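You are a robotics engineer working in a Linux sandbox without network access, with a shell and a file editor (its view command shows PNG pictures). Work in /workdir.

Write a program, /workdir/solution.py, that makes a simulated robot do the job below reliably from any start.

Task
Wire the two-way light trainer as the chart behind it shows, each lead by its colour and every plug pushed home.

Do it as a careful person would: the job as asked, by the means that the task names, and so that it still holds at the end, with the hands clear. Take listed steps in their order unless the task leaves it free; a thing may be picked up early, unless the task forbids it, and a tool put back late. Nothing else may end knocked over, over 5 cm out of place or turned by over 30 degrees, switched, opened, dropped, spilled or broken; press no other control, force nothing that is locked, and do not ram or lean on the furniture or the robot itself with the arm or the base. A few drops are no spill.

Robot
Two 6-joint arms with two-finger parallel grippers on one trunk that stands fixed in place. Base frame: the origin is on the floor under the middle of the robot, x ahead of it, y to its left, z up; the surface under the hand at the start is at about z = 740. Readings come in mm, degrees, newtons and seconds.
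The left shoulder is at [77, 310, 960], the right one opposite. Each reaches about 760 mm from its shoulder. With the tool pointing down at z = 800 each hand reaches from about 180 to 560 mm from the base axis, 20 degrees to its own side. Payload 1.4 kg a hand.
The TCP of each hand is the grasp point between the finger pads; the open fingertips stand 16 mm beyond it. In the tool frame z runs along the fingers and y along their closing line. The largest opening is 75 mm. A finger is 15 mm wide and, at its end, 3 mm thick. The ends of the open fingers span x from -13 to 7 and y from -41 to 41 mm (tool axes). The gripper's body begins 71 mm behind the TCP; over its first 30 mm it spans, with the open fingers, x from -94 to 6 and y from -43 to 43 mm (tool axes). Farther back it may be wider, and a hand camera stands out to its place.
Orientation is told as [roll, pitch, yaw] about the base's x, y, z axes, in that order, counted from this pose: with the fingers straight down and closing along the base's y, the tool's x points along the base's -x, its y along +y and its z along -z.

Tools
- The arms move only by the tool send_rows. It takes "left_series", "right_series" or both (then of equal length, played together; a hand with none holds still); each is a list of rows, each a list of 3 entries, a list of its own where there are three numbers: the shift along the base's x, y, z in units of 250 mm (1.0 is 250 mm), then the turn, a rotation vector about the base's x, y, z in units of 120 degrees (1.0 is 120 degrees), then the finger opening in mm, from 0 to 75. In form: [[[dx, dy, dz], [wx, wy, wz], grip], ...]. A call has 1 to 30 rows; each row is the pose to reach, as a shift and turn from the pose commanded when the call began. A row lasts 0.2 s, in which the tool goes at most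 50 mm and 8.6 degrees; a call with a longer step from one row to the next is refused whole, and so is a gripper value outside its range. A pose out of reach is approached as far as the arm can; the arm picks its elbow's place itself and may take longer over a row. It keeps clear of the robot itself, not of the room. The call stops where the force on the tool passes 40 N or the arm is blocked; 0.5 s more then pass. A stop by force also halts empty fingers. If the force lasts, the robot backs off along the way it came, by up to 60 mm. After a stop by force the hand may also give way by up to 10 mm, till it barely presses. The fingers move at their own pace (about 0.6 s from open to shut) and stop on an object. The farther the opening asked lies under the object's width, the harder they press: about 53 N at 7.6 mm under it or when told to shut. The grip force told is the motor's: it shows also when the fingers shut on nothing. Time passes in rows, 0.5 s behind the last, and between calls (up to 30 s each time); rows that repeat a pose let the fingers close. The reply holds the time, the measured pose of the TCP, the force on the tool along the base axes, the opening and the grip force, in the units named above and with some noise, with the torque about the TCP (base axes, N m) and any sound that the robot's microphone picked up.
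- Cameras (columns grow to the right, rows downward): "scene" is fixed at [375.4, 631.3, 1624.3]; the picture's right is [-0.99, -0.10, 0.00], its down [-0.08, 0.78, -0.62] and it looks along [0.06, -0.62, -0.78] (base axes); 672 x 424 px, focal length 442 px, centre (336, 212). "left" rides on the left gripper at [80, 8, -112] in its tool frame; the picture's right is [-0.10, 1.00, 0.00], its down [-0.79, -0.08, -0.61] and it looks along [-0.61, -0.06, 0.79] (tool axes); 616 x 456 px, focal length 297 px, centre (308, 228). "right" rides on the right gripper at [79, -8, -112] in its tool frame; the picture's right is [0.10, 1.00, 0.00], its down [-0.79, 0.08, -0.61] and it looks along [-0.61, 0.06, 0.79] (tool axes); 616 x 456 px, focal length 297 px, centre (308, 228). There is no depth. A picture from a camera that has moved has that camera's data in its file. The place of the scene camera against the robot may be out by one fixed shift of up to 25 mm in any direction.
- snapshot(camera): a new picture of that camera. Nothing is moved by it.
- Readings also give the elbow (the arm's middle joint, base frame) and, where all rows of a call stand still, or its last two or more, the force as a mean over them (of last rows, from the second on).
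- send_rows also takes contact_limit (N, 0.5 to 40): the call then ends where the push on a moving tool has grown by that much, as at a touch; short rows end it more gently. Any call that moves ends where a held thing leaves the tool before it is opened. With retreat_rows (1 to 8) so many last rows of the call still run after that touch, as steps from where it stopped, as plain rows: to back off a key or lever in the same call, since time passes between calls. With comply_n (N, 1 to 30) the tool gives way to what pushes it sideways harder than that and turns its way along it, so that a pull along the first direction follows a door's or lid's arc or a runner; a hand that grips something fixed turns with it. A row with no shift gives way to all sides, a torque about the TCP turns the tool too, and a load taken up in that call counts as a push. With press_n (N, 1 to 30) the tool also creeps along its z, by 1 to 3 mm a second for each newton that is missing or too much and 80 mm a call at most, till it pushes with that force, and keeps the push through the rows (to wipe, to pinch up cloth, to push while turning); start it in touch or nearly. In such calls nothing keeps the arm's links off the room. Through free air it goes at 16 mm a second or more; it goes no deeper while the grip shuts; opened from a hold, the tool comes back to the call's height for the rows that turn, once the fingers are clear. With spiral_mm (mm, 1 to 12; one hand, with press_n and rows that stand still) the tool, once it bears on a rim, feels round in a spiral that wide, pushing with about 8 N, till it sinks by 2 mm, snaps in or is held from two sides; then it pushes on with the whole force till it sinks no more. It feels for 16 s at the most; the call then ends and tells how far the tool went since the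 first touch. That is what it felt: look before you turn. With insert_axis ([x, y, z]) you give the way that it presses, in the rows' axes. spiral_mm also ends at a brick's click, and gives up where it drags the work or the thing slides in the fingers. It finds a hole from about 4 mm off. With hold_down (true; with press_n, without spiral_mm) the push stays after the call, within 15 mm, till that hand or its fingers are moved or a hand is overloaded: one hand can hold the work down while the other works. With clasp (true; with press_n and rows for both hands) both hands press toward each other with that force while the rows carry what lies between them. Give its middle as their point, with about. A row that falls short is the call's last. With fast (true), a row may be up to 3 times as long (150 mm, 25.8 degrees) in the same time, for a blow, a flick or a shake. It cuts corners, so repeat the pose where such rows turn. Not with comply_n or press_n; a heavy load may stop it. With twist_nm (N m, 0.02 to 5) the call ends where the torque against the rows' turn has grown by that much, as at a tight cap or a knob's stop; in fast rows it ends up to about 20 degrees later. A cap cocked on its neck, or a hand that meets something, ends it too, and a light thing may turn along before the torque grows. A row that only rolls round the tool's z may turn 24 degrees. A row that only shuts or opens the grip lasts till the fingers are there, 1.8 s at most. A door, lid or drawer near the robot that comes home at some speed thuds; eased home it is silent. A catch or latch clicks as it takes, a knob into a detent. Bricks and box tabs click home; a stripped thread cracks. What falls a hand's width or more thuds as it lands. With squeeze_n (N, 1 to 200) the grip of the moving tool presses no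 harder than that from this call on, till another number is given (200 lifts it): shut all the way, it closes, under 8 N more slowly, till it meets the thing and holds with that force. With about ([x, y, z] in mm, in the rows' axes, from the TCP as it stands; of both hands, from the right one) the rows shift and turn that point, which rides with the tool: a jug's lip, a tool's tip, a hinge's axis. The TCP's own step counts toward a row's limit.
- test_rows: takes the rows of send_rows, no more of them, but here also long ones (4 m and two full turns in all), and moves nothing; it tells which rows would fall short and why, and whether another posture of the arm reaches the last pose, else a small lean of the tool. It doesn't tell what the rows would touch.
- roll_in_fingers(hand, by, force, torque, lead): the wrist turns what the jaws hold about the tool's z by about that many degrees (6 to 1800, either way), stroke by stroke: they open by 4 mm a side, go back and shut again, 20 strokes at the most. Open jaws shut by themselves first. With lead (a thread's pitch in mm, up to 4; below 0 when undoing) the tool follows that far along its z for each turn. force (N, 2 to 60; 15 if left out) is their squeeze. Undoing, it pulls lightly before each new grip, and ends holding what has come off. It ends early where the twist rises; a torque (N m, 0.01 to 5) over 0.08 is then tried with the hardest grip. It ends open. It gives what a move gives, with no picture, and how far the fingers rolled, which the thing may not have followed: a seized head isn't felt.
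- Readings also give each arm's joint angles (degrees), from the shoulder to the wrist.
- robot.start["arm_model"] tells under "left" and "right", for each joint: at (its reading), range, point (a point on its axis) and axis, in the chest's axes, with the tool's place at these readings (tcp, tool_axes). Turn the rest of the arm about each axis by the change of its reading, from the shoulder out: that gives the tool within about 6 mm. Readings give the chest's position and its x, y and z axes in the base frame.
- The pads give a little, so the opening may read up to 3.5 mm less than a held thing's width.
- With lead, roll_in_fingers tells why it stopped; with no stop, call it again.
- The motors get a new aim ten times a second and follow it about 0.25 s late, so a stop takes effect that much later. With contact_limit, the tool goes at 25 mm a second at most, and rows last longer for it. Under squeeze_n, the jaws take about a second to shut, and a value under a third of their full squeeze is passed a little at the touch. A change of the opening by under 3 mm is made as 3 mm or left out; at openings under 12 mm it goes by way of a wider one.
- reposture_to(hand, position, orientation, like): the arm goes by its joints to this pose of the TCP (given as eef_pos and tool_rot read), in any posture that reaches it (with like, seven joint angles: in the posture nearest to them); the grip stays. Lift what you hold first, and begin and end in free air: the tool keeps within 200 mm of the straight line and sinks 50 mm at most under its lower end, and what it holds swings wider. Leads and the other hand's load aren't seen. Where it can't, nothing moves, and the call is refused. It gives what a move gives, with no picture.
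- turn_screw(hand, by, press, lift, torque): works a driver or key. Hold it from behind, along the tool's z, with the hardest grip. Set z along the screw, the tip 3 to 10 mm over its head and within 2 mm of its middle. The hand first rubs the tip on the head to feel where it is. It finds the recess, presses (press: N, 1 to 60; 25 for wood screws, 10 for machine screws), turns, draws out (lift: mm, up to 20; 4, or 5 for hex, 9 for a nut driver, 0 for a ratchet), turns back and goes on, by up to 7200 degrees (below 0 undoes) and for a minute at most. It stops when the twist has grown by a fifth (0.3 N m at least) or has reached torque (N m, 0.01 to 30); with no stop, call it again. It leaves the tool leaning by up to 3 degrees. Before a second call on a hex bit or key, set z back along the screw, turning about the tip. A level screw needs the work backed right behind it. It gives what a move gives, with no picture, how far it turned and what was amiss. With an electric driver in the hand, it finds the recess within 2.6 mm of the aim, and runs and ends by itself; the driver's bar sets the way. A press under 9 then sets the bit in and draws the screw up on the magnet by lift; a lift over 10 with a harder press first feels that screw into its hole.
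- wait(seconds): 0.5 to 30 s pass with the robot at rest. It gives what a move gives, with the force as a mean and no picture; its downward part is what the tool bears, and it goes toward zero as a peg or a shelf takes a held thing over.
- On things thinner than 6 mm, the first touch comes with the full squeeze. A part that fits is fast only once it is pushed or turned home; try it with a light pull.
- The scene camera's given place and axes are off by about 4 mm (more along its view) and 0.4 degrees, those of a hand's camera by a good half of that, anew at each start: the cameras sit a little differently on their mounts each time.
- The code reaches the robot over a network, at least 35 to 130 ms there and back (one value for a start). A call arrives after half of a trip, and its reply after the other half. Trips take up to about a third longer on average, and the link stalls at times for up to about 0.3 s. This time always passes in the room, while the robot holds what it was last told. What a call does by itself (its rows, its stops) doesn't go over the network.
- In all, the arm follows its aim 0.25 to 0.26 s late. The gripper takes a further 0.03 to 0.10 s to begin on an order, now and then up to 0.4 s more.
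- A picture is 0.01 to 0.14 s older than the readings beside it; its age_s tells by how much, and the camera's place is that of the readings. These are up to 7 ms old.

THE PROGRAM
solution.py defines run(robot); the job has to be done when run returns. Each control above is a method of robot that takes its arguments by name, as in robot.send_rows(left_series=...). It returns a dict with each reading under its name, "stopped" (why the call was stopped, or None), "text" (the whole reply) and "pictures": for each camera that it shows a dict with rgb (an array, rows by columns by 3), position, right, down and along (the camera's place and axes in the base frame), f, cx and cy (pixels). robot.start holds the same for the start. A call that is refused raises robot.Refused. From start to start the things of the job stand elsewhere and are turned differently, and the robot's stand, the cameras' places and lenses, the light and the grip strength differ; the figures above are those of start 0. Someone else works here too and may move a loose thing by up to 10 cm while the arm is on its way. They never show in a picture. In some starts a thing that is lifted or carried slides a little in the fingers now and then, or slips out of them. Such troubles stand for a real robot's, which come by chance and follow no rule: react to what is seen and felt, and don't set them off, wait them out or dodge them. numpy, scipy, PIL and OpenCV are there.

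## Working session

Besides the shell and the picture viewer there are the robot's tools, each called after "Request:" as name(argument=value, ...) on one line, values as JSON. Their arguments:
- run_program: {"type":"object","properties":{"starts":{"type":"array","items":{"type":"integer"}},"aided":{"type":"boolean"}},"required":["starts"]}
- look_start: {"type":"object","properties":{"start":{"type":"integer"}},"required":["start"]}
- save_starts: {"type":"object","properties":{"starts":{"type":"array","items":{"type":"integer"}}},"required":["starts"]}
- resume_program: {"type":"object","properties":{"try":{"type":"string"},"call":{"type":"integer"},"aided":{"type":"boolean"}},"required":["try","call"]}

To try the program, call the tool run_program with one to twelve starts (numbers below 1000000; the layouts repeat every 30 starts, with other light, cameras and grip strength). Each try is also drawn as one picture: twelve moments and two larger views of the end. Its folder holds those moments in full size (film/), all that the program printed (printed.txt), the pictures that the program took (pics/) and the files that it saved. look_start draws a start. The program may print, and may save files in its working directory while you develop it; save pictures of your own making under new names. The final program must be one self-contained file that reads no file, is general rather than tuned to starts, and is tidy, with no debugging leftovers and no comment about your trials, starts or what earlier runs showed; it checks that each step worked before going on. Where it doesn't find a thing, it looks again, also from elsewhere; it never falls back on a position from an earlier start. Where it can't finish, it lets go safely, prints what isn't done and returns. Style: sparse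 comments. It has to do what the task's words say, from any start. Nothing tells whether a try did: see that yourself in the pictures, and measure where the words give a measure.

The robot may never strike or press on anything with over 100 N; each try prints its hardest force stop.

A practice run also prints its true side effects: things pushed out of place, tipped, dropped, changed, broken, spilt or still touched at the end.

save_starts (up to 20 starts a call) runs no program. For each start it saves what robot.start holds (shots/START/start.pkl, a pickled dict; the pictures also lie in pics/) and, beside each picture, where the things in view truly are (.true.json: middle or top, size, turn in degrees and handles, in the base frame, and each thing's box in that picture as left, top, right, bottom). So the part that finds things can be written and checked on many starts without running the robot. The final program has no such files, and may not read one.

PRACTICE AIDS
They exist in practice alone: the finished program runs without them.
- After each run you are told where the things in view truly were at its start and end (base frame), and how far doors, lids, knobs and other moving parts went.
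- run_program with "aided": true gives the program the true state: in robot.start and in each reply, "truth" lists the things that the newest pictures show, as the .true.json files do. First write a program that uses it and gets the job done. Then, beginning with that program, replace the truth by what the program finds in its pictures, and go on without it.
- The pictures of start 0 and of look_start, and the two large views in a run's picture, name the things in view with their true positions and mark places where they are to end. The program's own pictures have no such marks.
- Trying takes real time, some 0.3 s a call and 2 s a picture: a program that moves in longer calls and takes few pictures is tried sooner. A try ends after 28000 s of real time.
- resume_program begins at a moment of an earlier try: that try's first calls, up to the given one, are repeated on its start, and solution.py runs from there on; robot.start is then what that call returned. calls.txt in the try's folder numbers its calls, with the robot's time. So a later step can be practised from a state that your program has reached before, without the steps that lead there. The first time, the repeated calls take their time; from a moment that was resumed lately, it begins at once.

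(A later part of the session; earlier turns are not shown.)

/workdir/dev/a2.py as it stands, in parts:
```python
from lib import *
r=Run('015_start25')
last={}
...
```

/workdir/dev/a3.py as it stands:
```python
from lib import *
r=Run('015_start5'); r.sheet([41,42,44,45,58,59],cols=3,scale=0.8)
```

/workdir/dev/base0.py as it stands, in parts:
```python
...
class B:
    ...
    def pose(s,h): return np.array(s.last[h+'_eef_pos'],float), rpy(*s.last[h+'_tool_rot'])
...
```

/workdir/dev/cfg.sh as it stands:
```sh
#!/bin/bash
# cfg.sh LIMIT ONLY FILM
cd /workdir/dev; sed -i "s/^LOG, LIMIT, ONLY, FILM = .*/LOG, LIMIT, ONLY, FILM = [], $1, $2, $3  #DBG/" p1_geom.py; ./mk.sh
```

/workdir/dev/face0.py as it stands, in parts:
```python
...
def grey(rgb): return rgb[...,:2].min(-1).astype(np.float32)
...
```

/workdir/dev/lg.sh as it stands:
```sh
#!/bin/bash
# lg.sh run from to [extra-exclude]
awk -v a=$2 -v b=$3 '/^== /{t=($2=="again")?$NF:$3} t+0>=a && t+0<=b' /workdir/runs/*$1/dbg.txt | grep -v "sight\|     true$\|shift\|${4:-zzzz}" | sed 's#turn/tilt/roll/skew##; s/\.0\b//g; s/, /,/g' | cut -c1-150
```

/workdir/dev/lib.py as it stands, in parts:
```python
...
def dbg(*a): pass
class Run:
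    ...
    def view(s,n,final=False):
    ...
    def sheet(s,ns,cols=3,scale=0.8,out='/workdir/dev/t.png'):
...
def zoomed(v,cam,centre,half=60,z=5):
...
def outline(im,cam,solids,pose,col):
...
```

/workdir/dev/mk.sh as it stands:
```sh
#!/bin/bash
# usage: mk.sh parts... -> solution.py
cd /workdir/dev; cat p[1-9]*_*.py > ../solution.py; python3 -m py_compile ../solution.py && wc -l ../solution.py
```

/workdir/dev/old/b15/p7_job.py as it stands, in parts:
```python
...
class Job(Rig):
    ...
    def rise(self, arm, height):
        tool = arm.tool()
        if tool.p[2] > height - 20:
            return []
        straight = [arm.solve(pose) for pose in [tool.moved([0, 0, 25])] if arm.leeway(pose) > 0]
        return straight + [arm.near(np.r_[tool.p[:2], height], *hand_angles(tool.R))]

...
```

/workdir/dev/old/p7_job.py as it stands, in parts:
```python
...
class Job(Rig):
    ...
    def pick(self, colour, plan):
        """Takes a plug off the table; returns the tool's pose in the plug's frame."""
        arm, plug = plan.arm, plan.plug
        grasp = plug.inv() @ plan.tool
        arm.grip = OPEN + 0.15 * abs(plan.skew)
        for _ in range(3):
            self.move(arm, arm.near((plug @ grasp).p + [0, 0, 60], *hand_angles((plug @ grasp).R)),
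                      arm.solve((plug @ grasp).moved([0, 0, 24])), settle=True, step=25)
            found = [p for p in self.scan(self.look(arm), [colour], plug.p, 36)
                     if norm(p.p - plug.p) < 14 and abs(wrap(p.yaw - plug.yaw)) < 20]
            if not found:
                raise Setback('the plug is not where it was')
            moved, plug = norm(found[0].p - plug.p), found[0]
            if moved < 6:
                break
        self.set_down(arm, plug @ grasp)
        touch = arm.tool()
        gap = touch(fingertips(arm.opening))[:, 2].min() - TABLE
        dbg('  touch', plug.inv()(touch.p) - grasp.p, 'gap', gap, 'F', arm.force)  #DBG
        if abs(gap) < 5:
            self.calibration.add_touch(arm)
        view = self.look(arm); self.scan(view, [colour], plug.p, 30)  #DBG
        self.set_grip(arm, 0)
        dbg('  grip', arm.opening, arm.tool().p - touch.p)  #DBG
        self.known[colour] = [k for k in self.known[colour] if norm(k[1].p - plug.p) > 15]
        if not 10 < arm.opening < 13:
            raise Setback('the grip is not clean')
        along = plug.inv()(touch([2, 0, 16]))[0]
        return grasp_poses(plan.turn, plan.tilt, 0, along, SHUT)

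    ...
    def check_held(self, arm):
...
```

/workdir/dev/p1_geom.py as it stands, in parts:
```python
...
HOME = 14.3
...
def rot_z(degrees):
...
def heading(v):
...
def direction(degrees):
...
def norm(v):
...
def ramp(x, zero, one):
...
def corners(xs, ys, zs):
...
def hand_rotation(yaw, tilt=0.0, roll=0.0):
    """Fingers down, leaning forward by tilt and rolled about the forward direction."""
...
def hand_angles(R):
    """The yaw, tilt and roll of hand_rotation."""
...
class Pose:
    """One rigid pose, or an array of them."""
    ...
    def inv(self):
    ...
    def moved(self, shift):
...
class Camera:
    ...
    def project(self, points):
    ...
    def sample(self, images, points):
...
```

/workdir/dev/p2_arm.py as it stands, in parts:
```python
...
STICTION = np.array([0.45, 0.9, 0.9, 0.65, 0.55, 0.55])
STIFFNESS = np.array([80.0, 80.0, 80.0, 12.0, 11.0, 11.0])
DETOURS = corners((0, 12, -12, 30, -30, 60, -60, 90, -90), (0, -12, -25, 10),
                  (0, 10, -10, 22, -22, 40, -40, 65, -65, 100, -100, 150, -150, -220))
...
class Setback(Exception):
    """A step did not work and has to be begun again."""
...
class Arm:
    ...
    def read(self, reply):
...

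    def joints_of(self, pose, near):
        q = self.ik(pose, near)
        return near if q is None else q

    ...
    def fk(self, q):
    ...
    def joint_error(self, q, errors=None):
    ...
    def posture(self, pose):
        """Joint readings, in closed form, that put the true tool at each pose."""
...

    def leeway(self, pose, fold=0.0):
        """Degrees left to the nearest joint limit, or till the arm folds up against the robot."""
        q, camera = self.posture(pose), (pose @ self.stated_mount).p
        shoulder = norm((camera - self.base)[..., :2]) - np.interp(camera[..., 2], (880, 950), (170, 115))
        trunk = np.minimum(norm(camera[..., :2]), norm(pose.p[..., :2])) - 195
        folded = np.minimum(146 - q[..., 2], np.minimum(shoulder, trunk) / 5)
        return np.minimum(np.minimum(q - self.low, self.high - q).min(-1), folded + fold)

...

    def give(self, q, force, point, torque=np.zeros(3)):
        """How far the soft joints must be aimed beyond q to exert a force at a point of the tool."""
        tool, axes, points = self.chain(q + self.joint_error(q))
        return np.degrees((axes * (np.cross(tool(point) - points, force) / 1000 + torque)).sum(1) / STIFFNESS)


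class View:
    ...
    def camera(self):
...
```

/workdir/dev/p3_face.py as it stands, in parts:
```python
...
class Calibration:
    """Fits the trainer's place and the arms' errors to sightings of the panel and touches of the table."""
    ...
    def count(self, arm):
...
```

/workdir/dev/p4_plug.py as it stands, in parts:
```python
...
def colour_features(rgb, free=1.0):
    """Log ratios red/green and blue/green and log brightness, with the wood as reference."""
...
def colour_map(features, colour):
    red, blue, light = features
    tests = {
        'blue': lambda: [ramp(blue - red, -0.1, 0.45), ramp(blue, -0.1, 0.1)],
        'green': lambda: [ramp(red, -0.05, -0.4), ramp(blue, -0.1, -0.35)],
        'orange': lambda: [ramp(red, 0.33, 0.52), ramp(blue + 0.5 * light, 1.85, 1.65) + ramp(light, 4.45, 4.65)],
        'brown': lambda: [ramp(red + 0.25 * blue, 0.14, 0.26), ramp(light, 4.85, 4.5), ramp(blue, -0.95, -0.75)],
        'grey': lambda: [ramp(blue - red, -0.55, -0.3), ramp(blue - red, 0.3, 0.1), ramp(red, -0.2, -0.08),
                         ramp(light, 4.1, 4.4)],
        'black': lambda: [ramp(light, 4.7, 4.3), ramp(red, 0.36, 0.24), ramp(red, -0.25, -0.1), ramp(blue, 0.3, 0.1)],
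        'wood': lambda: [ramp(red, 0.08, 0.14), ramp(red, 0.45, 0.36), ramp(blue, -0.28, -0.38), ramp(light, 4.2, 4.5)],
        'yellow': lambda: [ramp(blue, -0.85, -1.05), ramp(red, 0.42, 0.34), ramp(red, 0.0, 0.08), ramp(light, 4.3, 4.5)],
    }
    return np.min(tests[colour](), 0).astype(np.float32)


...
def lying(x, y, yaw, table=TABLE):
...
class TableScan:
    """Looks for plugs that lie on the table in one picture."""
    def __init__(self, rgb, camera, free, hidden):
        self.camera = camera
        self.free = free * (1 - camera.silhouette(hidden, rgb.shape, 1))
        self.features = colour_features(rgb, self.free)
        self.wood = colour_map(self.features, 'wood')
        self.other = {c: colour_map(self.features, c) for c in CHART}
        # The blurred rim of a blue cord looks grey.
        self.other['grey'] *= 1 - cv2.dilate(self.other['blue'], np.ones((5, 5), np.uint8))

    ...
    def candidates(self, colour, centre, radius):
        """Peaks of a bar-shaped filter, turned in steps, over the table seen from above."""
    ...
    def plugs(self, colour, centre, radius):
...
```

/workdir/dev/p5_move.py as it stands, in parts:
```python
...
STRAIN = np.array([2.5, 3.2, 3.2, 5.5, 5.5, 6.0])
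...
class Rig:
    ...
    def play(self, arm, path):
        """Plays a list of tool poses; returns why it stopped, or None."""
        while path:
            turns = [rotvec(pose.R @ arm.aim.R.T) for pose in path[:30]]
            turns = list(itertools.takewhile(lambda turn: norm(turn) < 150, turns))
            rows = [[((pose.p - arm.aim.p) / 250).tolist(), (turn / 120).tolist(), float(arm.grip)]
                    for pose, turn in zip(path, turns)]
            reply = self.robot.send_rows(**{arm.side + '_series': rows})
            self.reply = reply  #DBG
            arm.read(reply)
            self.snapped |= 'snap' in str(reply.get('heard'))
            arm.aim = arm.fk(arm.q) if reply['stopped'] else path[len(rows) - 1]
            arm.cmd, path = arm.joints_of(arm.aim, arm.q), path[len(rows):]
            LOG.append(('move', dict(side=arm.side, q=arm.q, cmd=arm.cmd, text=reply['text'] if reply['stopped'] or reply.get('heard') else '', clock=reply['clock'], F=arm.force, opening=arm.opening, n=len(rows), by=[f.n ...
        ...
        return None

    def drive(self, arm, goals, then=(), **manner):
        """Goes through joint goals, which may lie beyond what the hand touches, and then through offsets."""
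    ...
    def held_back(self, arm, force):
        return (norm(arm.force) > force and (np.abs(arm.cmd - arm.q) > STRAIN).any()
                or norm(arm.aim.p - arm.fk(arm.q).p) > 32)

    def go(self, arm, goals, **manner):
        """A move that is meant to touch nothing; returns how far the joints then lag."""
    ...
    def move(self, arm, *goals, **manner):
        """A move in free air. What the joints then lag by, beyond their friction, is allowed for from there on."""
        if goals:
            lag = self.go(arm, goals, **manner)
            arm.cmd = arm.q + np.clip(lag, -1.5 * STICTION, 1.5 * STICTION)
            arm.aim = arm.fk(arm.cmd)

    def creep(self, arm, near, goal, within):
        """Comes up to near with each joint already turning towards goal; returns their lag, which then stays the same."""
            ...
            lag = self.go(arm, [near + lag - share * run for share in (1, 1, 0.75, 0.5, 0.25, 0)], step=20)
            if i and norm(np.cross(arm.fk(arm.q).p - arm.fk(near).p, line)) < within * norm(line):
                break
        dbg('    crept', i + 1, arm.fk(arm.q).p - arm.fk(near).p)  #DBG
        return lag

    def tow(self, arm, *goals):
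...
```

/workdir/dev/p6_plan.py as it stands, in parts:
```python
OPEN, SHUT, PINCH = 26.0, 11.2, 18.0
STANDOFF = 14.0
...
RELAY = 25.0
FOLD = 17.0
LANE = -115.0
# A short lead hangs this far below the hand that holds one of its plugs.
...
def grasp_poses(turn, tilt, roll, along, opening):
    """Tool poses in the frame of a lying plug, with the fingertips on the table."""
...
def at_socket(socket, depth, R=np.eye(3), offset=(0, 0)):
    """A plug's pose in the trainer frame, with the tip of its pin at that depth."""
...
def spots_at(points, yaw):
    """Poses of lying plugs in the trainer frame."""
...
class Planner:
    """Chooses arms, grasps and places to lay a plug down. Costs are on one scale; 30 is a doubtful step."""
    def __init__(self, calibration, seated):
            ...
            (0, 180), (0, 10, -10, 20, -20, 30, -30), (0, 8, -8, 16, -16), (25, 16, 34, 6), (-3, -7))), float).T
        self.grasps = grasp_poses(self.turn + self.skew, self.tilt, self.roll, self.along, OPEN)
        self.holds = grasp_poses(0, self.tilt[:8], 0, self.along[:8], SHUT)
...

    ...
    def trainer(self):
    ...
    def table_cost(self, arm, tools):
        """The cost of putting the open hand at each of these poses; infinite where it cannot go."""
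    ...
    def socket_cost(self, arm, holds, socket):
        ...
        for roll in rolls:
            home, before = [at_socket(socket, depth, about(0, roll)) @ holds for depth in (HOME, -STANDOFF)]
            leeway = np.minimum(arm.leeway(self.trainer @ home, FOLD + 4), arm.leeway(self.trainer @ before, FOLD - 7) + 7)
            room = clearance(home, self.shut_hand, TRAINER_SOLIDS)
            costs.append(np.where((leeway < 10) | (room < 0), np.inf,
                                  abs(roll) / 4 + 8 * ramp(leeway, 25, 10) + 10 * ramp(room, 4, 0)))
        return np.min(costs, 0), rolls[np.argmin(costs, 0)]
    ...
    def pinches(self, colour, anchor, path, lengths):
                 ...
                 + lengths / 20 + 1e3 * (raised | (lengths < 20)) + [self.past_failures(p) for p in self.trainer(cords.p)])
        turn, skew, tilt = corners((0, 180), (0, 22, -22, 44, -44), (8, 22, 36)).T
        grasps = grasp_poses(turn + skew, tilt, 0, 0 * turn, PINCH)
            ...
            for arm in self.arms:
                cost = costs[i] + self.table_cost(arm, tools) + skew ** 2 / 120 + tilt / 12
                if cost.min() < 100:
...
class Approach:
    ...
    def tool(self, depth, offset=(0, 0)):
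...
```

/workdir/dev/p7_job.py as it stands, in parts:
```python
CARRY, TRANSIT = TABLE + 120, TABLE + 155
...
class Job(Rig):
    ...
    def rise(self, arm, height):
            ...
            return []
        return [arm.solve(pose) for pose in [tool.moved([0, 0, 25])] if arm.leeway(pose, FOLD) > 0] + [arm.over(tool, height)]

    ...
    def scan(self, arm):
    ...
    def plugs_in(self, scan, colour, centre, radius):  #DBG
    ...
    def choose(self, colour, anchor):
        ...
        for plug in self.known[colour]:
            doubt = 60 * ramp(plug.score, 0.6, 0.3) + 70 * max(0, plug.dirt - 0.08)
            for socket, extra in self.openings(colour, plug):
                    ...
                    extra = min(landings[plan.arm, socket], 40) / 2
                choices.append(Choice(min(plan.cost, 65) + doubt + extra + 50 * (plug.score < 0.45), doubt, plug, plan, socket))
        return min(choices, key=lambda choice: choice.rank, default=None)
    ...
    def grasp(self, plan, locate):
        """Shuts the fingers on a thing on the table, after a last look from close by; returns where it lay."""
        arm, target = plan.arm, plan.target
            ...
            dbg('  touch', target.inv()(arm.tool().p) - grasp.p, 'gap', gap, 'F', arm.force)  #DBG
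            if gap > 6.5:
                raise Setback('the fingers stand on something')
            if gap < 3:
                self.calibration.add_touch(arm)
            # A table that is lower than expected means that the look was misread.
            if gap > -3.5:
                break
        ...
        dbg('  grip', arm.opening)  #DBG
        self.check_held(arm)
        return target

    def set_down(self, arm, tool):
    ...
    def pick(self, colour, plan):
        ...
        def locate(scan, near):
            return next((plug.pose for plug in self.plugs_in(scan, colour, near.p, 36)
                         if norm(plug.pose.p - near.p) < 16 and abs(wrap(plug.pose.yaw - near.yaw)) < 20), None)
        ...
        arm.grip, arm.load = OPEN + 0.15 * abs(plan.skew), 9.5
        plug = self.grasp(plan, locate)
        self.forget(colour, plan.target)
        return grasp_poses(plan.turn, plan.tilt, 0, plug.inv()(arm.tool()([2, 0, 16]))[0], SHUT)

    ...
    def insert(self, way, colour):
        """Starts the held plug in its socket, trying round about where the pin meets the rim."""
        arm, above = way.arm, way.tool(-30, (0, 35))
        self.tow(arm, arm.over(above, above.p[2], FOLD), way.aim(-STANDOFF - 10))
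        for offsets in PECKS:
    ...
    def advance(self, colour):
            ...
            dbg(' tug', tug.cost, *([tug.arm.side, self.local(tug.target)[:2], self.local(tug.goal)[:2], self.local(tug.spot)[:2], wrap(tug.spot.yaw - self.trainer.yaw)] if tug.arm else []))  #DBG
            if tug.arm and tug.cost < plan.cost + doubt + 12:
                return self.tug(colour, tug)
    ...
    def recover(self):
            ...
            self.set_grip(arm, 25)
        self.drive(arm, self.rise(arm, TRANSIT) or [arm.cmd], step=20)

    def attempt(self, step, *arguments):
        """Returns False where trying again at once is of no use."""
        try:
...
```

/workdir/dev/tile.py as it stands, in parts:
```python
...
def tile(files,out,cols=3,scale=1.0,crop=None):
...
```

```bash
cd /workdir/dev; python3 - <<'E'
def sub(f, a, b):
    s=open(f).read(); assert s.count(a)==1,(f,a,s.count(a)); open(f,'w').write(s.replace(a,b))
def cut(f, a, b, new):
    s=open(f).read(); i=s.index(a); j=s.index(b,i); open(f,'w').write(s[:i]+new+s[j:])
f='p2_arm.py'
cut(f,'    def leeway(','    def give(','''    def leeway(self, pose, reserve=0.0):
        """Degrees left to the nearest joint limit, less a reserve, or half the mm left to the robot's own body."""
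        q, points = self.posture(pose), pose([self.stated_mount.p, (0, 34, -40), (0, -34, -40)])
        stand = (np.abs(points) - STAND).max(-1).min(-1)
        shoulder = norm((points[..., 0, :] - self.base)[..., :2]) - 105
        return np.minimum(np.minimum(q - self.low, self.high - q).min(-1) - reserve, np.minimum(stand, shoulder) / 2)

    def solve(self, pose):
        q = self.posture(pose)
        if np.minimum(q - self.low, self.high - q).min() < -1:
            raise Setback('a pose is out of reach')
        q = self.joints_of(pose, q + self.joint_error(q))
        return q - self.joint_error(q)

    def near(self, p, yaw, tilt=25.0, roll=0.0):
        """Joints for the reachable pose that is most like the one given."""
        turn, lean, pull = DETOURS.T
        outward = rot_z(heading(p - self.base))[:, 0]
        poses = Pose(p + pull[:, None] * outward, hand_rotation(yaw + turn, tilt + lean, roll))
        cost = np.abs(DETOURS) @ [0.7, 1, 1] + 100 * np.maximum(0, 3 - self.leeway(poses))
        return np.clip(self.posture(poses[cost.argmin()]), self.low, self.high)

    def over(self, tool, height):
        return self.near(np.r_[tool.p[:2], height], *hand_angles(tool.R))

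''')
sub(f,"DETOURS = corners(","# The corner of the robot's stand, with room for the hand's camera.\nSTAND = np.array([192.0, 446.0, 872.0])\nDETOURS = corners(")
f='p6_plan.py'
sub(f,"FOLD = 17.0\n","")
sub(f,"np.minimum(arm.leeway(self.trainer @ home, FOLD + 4), arm.leeway(self.trainer @ before, FOLD - 7) + 7)","np.minimum(arm.leeway(self.trainer @ home, 10), arm.leeway(self.trainer @ before, 3))")
sub(f,"(leeway < 10) | (room < 0)","(leeway < 0) | (room < 0)")
sub(f,"8 * ramp(leeway, 25, 10)","8 * ramp(leeway, 15, 0)")
sub(f,"for depth in (HOME, -STANDOFF)]","for depth in (HOME, -STANDOFF - 6)]")
f='p7_job.py'
sub(f,"arm.leeway(pose, FOLD) > 0","arm.leeway(pose) > 0")
sub(f,"arm.over(above, above.p[2], FOLD)","arm.over(above, above.p[2])")
sub(f,"        self.drive(arm, self.rise(arm, TRANSIT) or [arm.cmd], step=20)\n","        self.drive(arm, self.rise(arm, TRANSIT) or [arm.cmd], step=20)\n        if norm(arm.force) < 5:\n            arm.allow_for_lag()\n")
f='p5_move.py'
sub(f,'''            arm.aim = arm.fk(arm.q) if reply['stopped'] else path[len(rows) - 1]
''','''            short = 'out of reach' in reply['text'] and norm(arm.force) < 6
            if 'out of reach' in reply['text']: dbg('  !! short', [l for l in reply['text'].splitlines() if 'out of reach' in l][0][55:160], [f.name for f in traceback.extract_stack()[-5:-1]])  #DBG
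            arm.aim = arm.fk(arm.q) if reply['stopped'] or short else path[len(rows) - 1]
''')
cut(f,'        """A move in free air. What','    def creep','''        if goals:
            self.go(arm, goals, **manner)
            arm.allow_for_lag()

''')
sub(f,'''            if i and norm(np.cross(arm.fk(arm.q).p - arm.fk(near).p, line)) < within * norm(line):
                break
        dbg('    crept', i + 1, arm.fk(arm.q).p - arm.fk(near).p)  #DBG
        return lag
''','''            off = norm(np.cross(arm.fk(arm.q).p - arm.fk(near).p, line)) / norm(line)
            if i and off < within + 3 * (i == 3):
                dbg('    crept', i + 1, arm.fk(arm.q).p - arm.fk(near).p)  #DBG
                return lag
        raise Setback('the hand does not come into line')
''')
sub('p2_arm.py',"    def joints_of(self",'''    def allow_for_lag(self):
        """What the joints lag by, beyond their friction, is added to all further commands."""
        self.cmd = self.q + np.clip(self.cmd - self.q, -1.5 * STICTION, 1.5 * STICTION)
        self.aim = self.fk(self.cmd)

    def joints_of(self''')
E
./mk.sh; grep "scan 3[89]\|scan 4[0-4]" ../runs/020_start9/dbg.txt | cut -c1-150; python3 - <<'E'
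from lib import *
r=Run('020_start9'); r.sheet([38,39,40,41],2,0.8)
E
```

```text
1756 ../solution.py
  scan 38 black 0.67/0.02@[-119,125,70] 0.32/0.37@[-137,79,54] true [-117,138,-112]
  scan 39 black true [-117,138,-112]
  scan 40 black 0.79/0.18@[-119,126,69] 0.56/0.02@[-192,-55,93] true [-117,138,-112]
  scan 41 black 0.35/0.18@[-125,110,-107] true [-117,138,-112]
  scan 42 black 0.79/0.19@[-121,127,70] 0.47/0.02@[-192,-54,95] true [-117,138,-112]
  scan 44 black true [-77,147,-117]
```

View /workdir/dev/t.png

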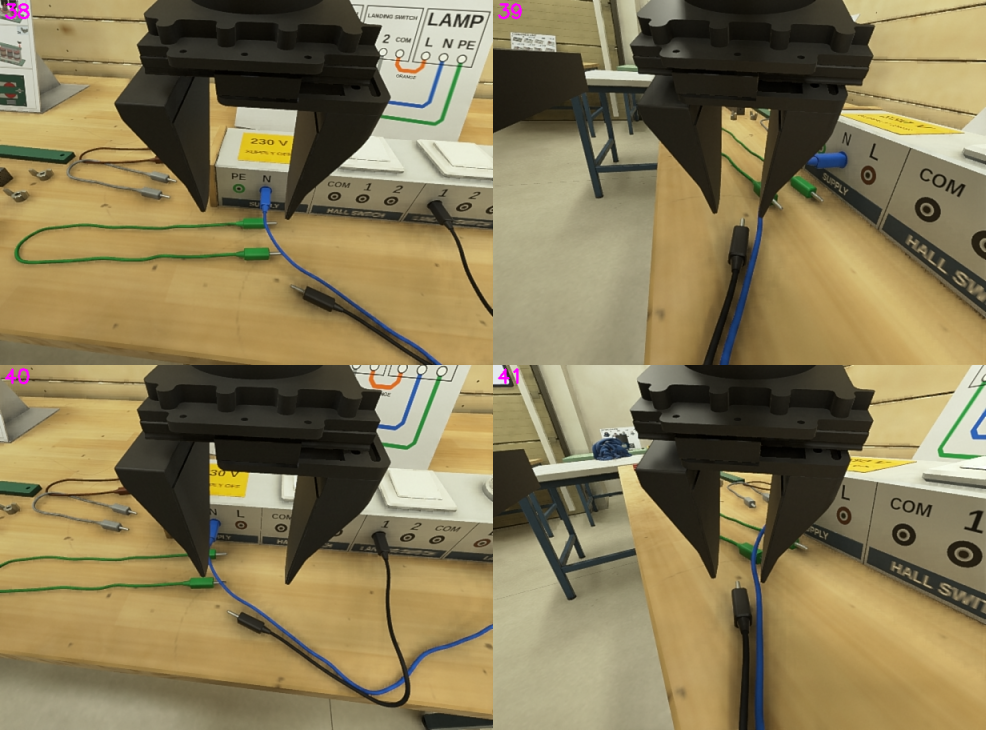

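```bash
cd /workdir/dev; cat > t_miss.py <<'E'
from lib import *
def scan_of(v):
    hidden=[v.trainer(s) for s in TRAINER_SOLIDS+[at_socket(k,HOME)(x) for k in v.entry['seated'] for x in SEATED_SOLIDS]]
    return TableScan(v.rgb,v.camera,v.free,hidden)
if __name__=='__main__':
  r=Run(sys.argv[1]); ims=[]
  for n in map(int,sys.argv[2:]):
    v=r.view(n); sc=scan_of(v); colour,centre,radius,_=v.entry['scans'][0]
    c=sc.candidates(colour,centre,radius); print(n,centre,[x.round() for x in c])
    im,cam=zoomed(v,v.camera,centre,70,3); outline(im,cam,[PLUG_BODY],lying(centre[0],centre[1],0),(255,0,255)) if 0 else None
    for st in c[:2]:
        for f in (0,180):
            s,p=sc.fit(colour,st+[0,0,f]); print('   ',round(s,2),p.p[:2]-centre[:2],round(p.yaw))
            if f==0: outline(im,cam,[PLUG_BODY],p,(0,255,255))
    v.rgb=(np.dstack([sc.other[colour],sc.wood*0.6,sc.free*0.4])*255).astype(np.uint8); m,_=zoomed(v,v.camera,centre,70,3)
    ims+= [im[::-1,::-1].copy(),m[::-1,::-1].copy()]
  tile(ims,'t.png',4,0.6)
E
python3 t_miss.py 020_start9 39 41
```

```text
39 [354.    9.6 746. ] [array([352.,   4.,  75.]), array([356.,  14.,  75.]), array([356.,  20.,  75.])]
    0.1 [ -5.1 -14.6] 68
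    -0.07 [-2.1 -5.1] -108
    0.1 [ -5.1 -14.4] 68
    0.01 [ -4.9 -13.8] -112
41 [354.   10.1 746. ] [array([352.,   2.,  75.]), array([356.,  16.,  75.])]
    -0.15 [-14.9 -39. ] 60
    0.34 [ -5.2 -14.8] -107
    -0.14 [-10.3 -27.9] 67
    0.35 [ -5.3 -15.3] -106
```

View /workdir/dev/t.png

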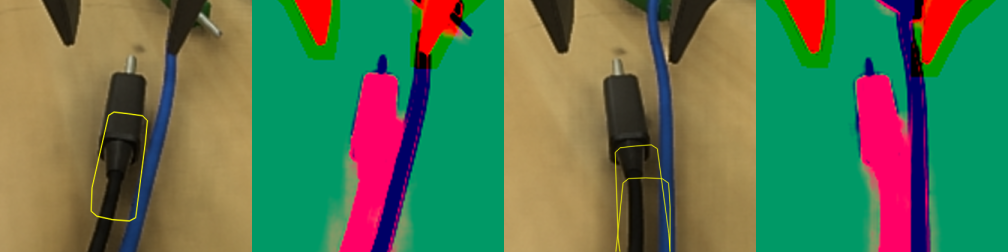

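```bash
cd /workdir/dev; cat > /tmp/f.py <<'E'
import sys; sys.path.insert(0,'/workdir/dev')
from t_miss import *
P=[];S=[];C=[]
for name in ('020_start9','020_start17','020_start27','020_start0','017_start7','017_start14','015_start3','015_start5','015_start25'):
  r=Run(name)
  for n,e in r.snaps.items():
    for colour,centre,radius,found in e.get('scans',[]):
      if colour in('black','green','orange') and radius<100 and found and found[0][0]>0.6:
        v=r.view(n); f=colour_features(v.rgb,v.free); pose=lying(*found[0][1][:2],found[0][2])
        if colour=='black':
            P.append(np.stack(v.camera.sample(list(f),pose(corners(np.arange(-11,12),np.arange(-4,4.1,1),(6,)))[None]),-1)[0])
            C.append(np.stack(v.camera.sample(list(f),pose(corners(np.arange(-22,-13,0.5),np.arange(-2,2.1,1),(0,)))[None]),-1)[0])
        S.append(np.stack(v.camera.sample(list(f),pose(corners(np.arange(-24,10),(-10,-9,-8,8,9,10),(-6,)))[None]),-1)[0]))
v=Run('020_start9').view(39); f=colour_features(v.rgb,v.free); u,w=v.camera.project(np.array([354,9.6,746.])).astype(int)
X=np.stack(f,-1)[w-45:w+10,u-25:u+20].reshape(-1,3)
def plot(sets,a,b,lim):
    im=np.full((400,400,3),255,np.uint8)
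    for pts,col in sets:
        for p in pts: cv2.circle(im,(int((p[a]-lim[0])/(lim[1]-lim[0])*400),int((5.3-p[b])/2.5*400)),0,col,-1)
    for t in np.arange(-1,1,0.2): x=int((t-lim[0])/(lim[1]-lim[0])*400); cv2.putText(im,f'{t:.1f}',(x-10,395),0,0.35,(0,0,0)); cv2.line(im,(x,375),(x,383),(0,0,0))
    for t in (3,3.5,4,4.5,5): cv2.putText(im,str(t),(0,int((5.3-t)/2.5*400)),0,0.4,(0,0,0))
    return im
sets=[(np.vstack(S),(0,160,255)),(np.vstack(P),(0,0,0)),(np.vstack(C),(255,0,0))]
print(len(P),len(S))
cv2.imwrite('/workdir/dev/t.png',np.hstack([plot(sets,1,2,(-0.9,0.3)),plot(sets,0,2,(-0.3,0.6)),plot([(X,(0,0,255))],1,2,(-0.9,0.3))]))
E
python3 /tmp/f.py
```

```text
  File "/tmp/f.py", line 13
    S.append(np.stack(v.camera.sample(list(f),pose(corners(np.arange(-24,10),(-10,-9,-8,8,9,10),(-6,)))[None]),-1)[0]))
                                                                                                                      ^
SyntaxError: unmatched ')'
```

View /workdir/dev/t.png

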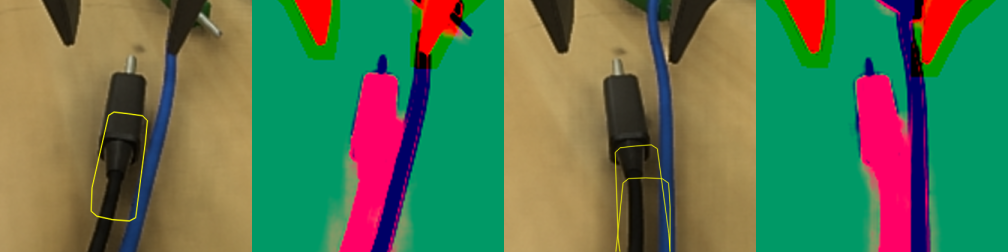

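```bash
cd /workdir/dev; sed -i '13s/\[0\]))$/[0])/' /tmp/f.py; python3 /tmp/f.py 2>&1 | tail -3
```

```text
13 27
```

View /workdir/dev/t.png

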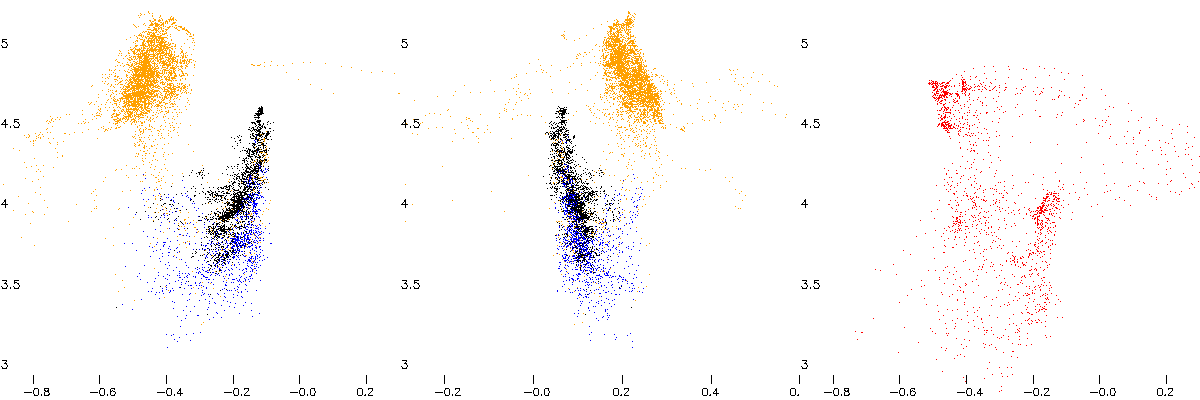

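```bash
cd /workdir/dev; python3 - <<'E'
def sub(f, a, b):
    s=open(f).read(); assert s.count(a)==1,(f,a,s.count(a)); open(f,'w').write(s.replace(a,b))
sub('p4_plug.py',"ramp(red, -0.25, -0.1), ramp(blue, 0.3, 0.1)],","ramp(red, -0.25, -0.1), ramp(blue, 0.3, 0.1),\n                          ramp(blue + 0.4 * np.maximum(0, 3.9 - light), -0.43, -0.32)],")
E
cat > /tmp/f.py <<'E'
import sys; sys.path.insert(0,'/workdir/dev')
from t_miss import *
for name in ('020_start9','020_start17','020_start27','020_start0','017_start7','017_start14'):
  r=Run(name); out=[]
  for n,e in r.snaps.items():
    for colour,centre,radius,found in e.get('scans',[]):
      if colour=='black':
        new=scan_of(r.view(n)).plugs(colour,centre,radius)
        f=lambda l:'/'.join(f'{100*s:.0f}' for s in l)
        if found or new: out.append(f"{n}:{f([x[0] for x in found])}>{f([x.score for x in new])}")
  print(name,*out)
E
python3 /tmp/f.py;  for s in 0 27; do echo "--- $s"; ./lg.sh 020_start$s 0 400 "scan\|film\|push\|eased\|File\|   ~\|    self\|Trace\|snap\|calib\|hold\|seen\|lifted" | awk '/== black/{p=1} p' | head -40; done
```

```text
020_start9 22:70/63/40> 34:70/32> 35:76/74>59/47 38:67/32>56 39:>68 40:79/56>58/51 41:35>65 42:79/47>52/44 45:43> 46:67>31 47:58>59
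020_start17 10:49/34> 11:68/59>38 25:67/57>43 26:60/56>54/44 29:72/59>65/43 30:72>64
020_start27 15:57> 30:57/49> 31:65/58>37 32:66/59>56/50 36:73> 37:66>61
020_start0 16:43> 27:60/52> 31:59/57> 32:56/49>45 35:38> 41:>31
017_start7 14:69/31>37 17:69/62>46 18:63>53 23:73>48 24:72>59
017_start14 15:63/55> 17:66/44> 18:70/66>56 21:77>51 22:72>65
--- 0
== black 155.4 [1,10]
  !! lag [-0.2,-1.6,4.5,-1.8,0.3,-0.2] q [50.6,58.7,33.7,80.6,94.9,48.4] F [-0.2,0,-0.2]
 tug 66.4 right [210.9,-353.5] [66.2,-412.9] [124.1,-335] 57.7
    crept 2 [0.2,0.3,-0.6]
  touch [-0.8,-0.4,-3.5] gap -2.2 F [-2.4,1.3,2.2]
  grip 0
  SETBACK the fingers are empty
== black 178.3 [1,10]
 plan black 4 right 27.7 27.7 2 [168.6,-281.2] 118.2  0 25 -16 -30 True
  !! lag [-0.3,2.5,-4.8,3,-0.5,-0.4] q [-10.4,69.6,40.5,57.3,61,-100.8] F [-0.2,0.7,1.1]
    crept 2 [0.7,-0.2,3]
  touch [-0.3,0.8,-2.7] gap -3.4 F [1.2,-1.2,4.5]
  grip 0
  SETBACK the fingers are empty
== black 207.7 [1,10]
  !! lag [0.2,-1.8,5,-3,0.3,0.9] q [42.1,55.4,41.3,83.6,87.2,51.7] F [-0.7,-1.4,-0.2]
 tug 500
  SETBACK no plug within reach was found
END 269.7 [0,2,3,4,5,6,7,8,9,11] MB 168 cpu 23.8
--- 27
== black 188 [1,10]
 plan black 4 right 18.6 18.6 5 [123,-307.7] 113.9  0 25 -16 -20 True
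  !! lag [-0.2,0.3,3.2,-2.3,-0.3,-0.3] q [-5.9,62.6,40.8,57.1,67,-89.8] F [0.2,0.5,0.4]
    crept 3 [-0.2,-1.3,0.7]
  touch [-0.7,-0.2,-4.4] gap -4.8 F [-1,-0.8,5.4]
  !! lag [-0.5,-2.4,3.9,-2.5,-0.5,-0.6] q [-7.1,80.1,23.5,66.7,63.8,-104.9] F [0.1,0.1,-0.3]
    crept 2 [-0.4,-1.1,1.5]
  touch [-1.1,0.1,0.1] gap -0.4 F [-1.1,-0.1,4.4]
  grip 10.9
  landing 3 [-122,-147] -91.9
  !! caught [0.5,1.3,-7.5,3.8,2.1,-0.1] F [-2.5,-0.3,-3.4]
  setback with plug: a lead is caught
  rest 31.2 [-56,-234,80]
    crept 2 [-0.2,-0.4,0.2]
  SETBACK a lead is caught
== black 258.2 [1,10]
 plan black 4 right 0 0 0 [-60.1,-232.1] 53.4  0 25 0 0 True
    crept 2 [-0.3,-0.6,1]
  touch [-0.6,-2.1,-0.6] gap -0.7 F [-1.7,-2.3,8]
  grip 10.9
  landing 4.2 [-130,-157] -93.9
    crept 2 [0.6,-0.1,0.5]
   met (0,0) [6.3,-1,-0.2] F [-4.9,-3.1,0.4]
   tried [14.9,-3,0.7] F [-10.8,-0.9,0.9]
^^^^^^
TimeoutError

END 331.1 [0,2,3,5,6,7,8,9,11] MB 199 cpu 21.6
```

```bash
cd /workdir/dev; python3 - <<'E'
def sub(f, a, b):
    s=open(f).read(); assert s.count(a)==1,(f,a,s.count(a)); open(f,'w').write(s.replace(a,b))
sub('p4_plug.py',"ramp(red, -0.25, -0.1), ramp(blue, 0.3, 0.1),\n                          ramp(blue + 0.4 * np.maximum(0, 3.9 - light), -0.43, -0.32)],","ramp(red, -0.25, -0.1), ramp(blue, 0.3, 0.1)],\n        'shade': lambda: [ramp(blue + 0.4 * np.maximum(0, 3.9 - light), -0.33, -0.43)],")
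sub('p4_plug.py',"        # The blurred rim of a blue cord looks grey.\n","        # The blurred rim of a blue cord looks grey, and wood in deep shade looks black.\n        shade = self.other['black'] * colour_map(self.features, 'shade')\n        self.other['black'] -= cv2.morphologyEx(shade, cv2.MORPH_OPEN, np.ones((4, 4), np.uint8)).clip(0, shade)\n")
sub('p5_move.py',"        return (norm(arm.force) > force and (np.abs(arm.cmd - arm.q) > STRAIN).any()","        strain = STRAIN * np.interp(arm.q[2], (30, 70), (2.6, 1))\n        return (norm(arm.force) > force and (np.abs(arm.cmd - arm.q) > strain).any()")
E
python3 /tmp/f.py; grep "scan 2[6-9]\|scan 3[0-9]" ../runs/020_start0/dbg.txt | grep -v "black$"| cut -c1-150; python3 - <<'E'
from lib import *
r=Run('020_start0'); r.sheet([27,28,31,32,33,35],3,0.6)
E
```

```text
020_start9 22:70/63/40>70/63 34:70/32>70 35:76/74>74/68 38:67/32>72/35 39:>71 40:79/56>79/57 41:35>70 42:79/47>79/47 45:43>42 46:67>70 47:58>61
020_start17 10:49/34>48/41 11:68/59>65/64 25:67/57>65/65 26:60/56>62/40 29:72/59>72/56 30:72>73
020_start27 15:57>59 30:57/49>58/48 31:65/58>55/53 32:66/59>67/61 36:73>67 37:66>66
020_start0 16:43>41 27:60/52>59/53 31:59/57>59/58 32:56/49>55/35 35:38>40/30 41:>34
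017_start7 14:69/31>66 17:69/62>68/54 18:63>61 23:73>73 24:72>74
017_start14 15:63/55>63/55 17:66/44>65/44 18:70/66>69 21:77>77 22:72>76
  scan 27 black 0.60/0.00@[163,-274,124] 0.52/0.00@[201,-249,123] true [166,-270,123] [205,-245,123]
  scan 31 black 0.59/0.00@[169,-281,118] 0.57/0.00@[202,-247,123] true [170,-279,118] [204,-245,123]
  scan 32 black 0.56/0.00@[170,-289,118] 0.49/0.00@[203,-257,127] true [170,-279,118] [204,-245,123]
  scan 35 black 0.38/1.50@[202,-247,124] true [183,-262,107] [204,-245,122]
  scan 36 black true [183,-262,107] [204,-245,122]
  scan 37 black true [183,-262,107] [204,-245,122]
  scan 38 black true [183,-262,107] [204,-245,122]
  scan 39 black true [183,-262,107] [204,-245,122]
```

View /workdir/dev/t.png

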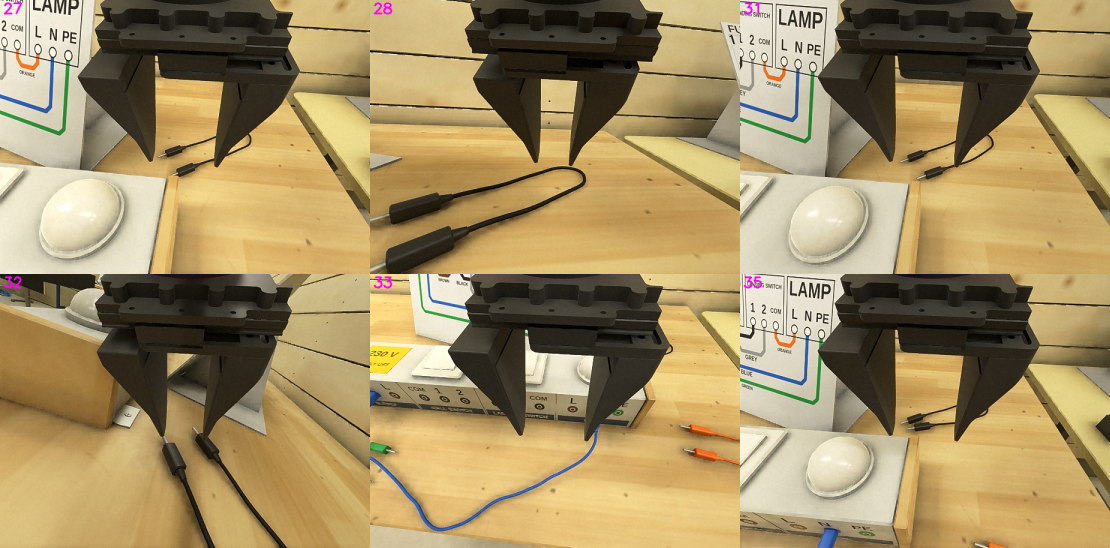

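```bash
cd /workdir/dev; cat > /tmp/f.py <<'E'
import sys; sys.path.insert(0,'/workdir/dev')
from lib import *
r=Run('020_start0'); v=r.view(27); arm=v.arm
cal=Calibration([arm,arm]); cal.place=v.entry['place']; P=Planner(cal,{1:0,10:0})
turn,skew,roll,tilt=np.array(list(itertools.product((0,180),(0,10,-10,20,-20,30,-30,40,-40),(0,8,-8,16,-16,24,-24),(6,16,25,34,42,50))),float).T
G=grasp_poses(turn+skew,tilt,roll,0*turn-1,OPEN)
for xy in ((163,-274,124),(201,-249,123)):
    tools=v.trainer@spots_at(np.array([*xy[:2],0.]),np.array(float(xy[2])))@G
    c=P.table_cost(arm,tools); st=0.2*abs(tilt-25)+0.2*abs(roll)+roll**2/50+turn/40+0.1*abs(skew)+skew**2/100
    for i in np.argsort(c+st)[:7]: print(xy,round(c[i],1),round(st[i],1),turn[i],skew[i],roll[i],tilt[i],arm.posture(tools[i]).round(),round(arm.leeway(tools[i].moved([0,0,25]))))
print(arm.low,arm.high,r.start['arm_model']['right']['range'])
E
python3 /tmp/f.py
```

```text
(163, -274, 124) 9.6 31.7 0.0 -40.0 -16.0 42.0 [ -15.   75.   39.   58.   44. -103.] 13
(163, -274, 124) 11.7 30.1 0.0 -40.0 -16.0 34.0 [-12.  70.  47.  51.  52. -99.] 17
(163, -274, 124) inf 27.4 180.0 -40.0 -8.0 25.0 [ -2.  86.  13.  91. 112.  93.] -11
(163, -274, 124) inf 29.2 180.0 -40.0 -8.0 34.0 [  1.  87.  13.  93. 120.  96.] -11
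(163, -274, 124) inf 30.8 180.0 -40.0 -8.0 42.0 [  3.  88.  13.  95. 127. 100.] -12
(163, -274, 124) inf 32.4 180.0 -40.0 -8.0 50.0 [  5.  89.  13.  99. 134. 105.] -15
(163, -274, 124) inf 36.6 180.0 -40.0 16.0 6.0 [-8. 66. 53. 45. 93. 86.] 27
(201, -249, 123) 15.0 18.8 180.0 -20.0 16.0 25.0 [ -1.  76.  34.  49. 108.  74.] 7
(201, -249, 123) 14.8 20.6 180.0 -20.0 16.0 34.0 [  2.  74.  39.  45. 118.  76.] 13
(201, -249, 123) 9.9 28.3 0.0 -30.0 -24.0 25.0 [  -7.   71.   45.   45.   59. -102.] 14
(201, -249, 123) 16.9 22.2 180.0 -20.0 16.0 42.0 [  5.  75.  41.  43. 127.  78.] 15
(201, -249, 123) 10.8 30.1 0.0 -30.0 -24.0 16.0 [ -4.  68.  51.  39.  69. -99.] 17
(201, -249, 123) 12.7 30.1 0.0 -30.0 -24.0 34.0 [ -10.   78.   32.   55.   49. -107.] 5
(201, -249, 123) 14.4 28.6 180.0 -20.0 24.0 16.0 [-4. 67. 55. 32. 96. 72.] 29
[-110.  -25.   24.  -86.   30. -116.] [110. 110. 160.  86. 150. 116.] [[-148.0, 173.0], [-88.0, 118.0], [0.0, 0.0], [2.0, 175.0], [-88.0, 88.0], [2.0, 178.0], [-118.0, 118.0]]
```

```bash
cd /workdir/dev; python3 - <<'E'
def sub(f, a, b):
    s=open(f).read(); assert s.count(a)==1,(f,a,s.count(a)); open(f,'w').write(s.replace(a,b))
def cut(f, a, b, new):
    s=open(f).read(); i=s.index(a); j=s.index(b,i); open(f,'w').write(s[:i]+new+s[j:])
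f='p6_plan.py'
sub(f,"(8, 22, 36)).T","(8, 20)).T")
sub(f,"skew ** 2 / 120 + tilt / 12","skew ** 2 / 100 + tilt / 10")
sub(f,"self.roll, self.along, OPEN)","self.roll, self.along * (1 - np.abs(self.skew) / 30), OPEN)")
f='p7_job.py'
sub(f,"60 * ramp(plug.score, 0.6, 0.3)","60 * ramp(plug.score, 0.56, 0.3)")
sub(f,"min(plan.cost, 65)","min(plan.cost, 85)")
sub(f,"tug.cost < plan.cost + doubt + 12","tug.cost < plan.cost + doubt + 4")
sub(f,"after a last look from close by; returns where it lay.","after a last look from close by; returns where along it they are.")
sub(f,"""            if gap > 6.5:
                raise Setback('the fingers stand on something')
""","""            if gap > 6.5:
                raise Setback('the fingers stand on something')
            # Where the table is lower than expected, the thing lies further off than it seemed.
            along = target.inv()(arm.tool()([2, 0, 16]) + 1.2 * min(gap, 2) * direction(hand_angles(arm.tool().R)[0]))[0]
""")
sub(f,"""            # A table that is lower than expected means that the look was misread.
            if gap > -3.5:""","""            if gap > -2.5:""")
sub(f,"""        self.check_held(arm)
        return target
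""","""        self.check_held(arm)
        return along
""")
sub(f,"return next((plug.pose for plug in self.plugs_in(scan, colour, near.p, 36)","beyond = 2 * direction(heading(near.p - scan.camera.pose.p))\n            return next((plug.pose.moved(beyond) for plug in self.plugs_in(scan, colour, near.p, 36)")
sub(f,"plug = self.grasp(plan, locate)","along = self.grasp(plan, locate)")
sub(f,"plug.inv()(arm.tool()([2, 0, 16]))[0], SHUT)","along, SHUT)")
E
./cfg.sh 1250 "()" False; sed -i 's/print(traceback.format_exc().splitlines()\[-1\]); dbg(traceback.format_exc()\[-(20 if job.reply\[.clock.\] > LIMIT else 1500):\])/print(traceback.format_exc().splitlines()[-1]); dbg(traceback.format_exc()[-(14 if job.reply["clock"] >= LIMIT else 1500):])/' p7_job.py; ./mk.sh
```

```text
1762 ../solution.py
1762 ../solution.py
```

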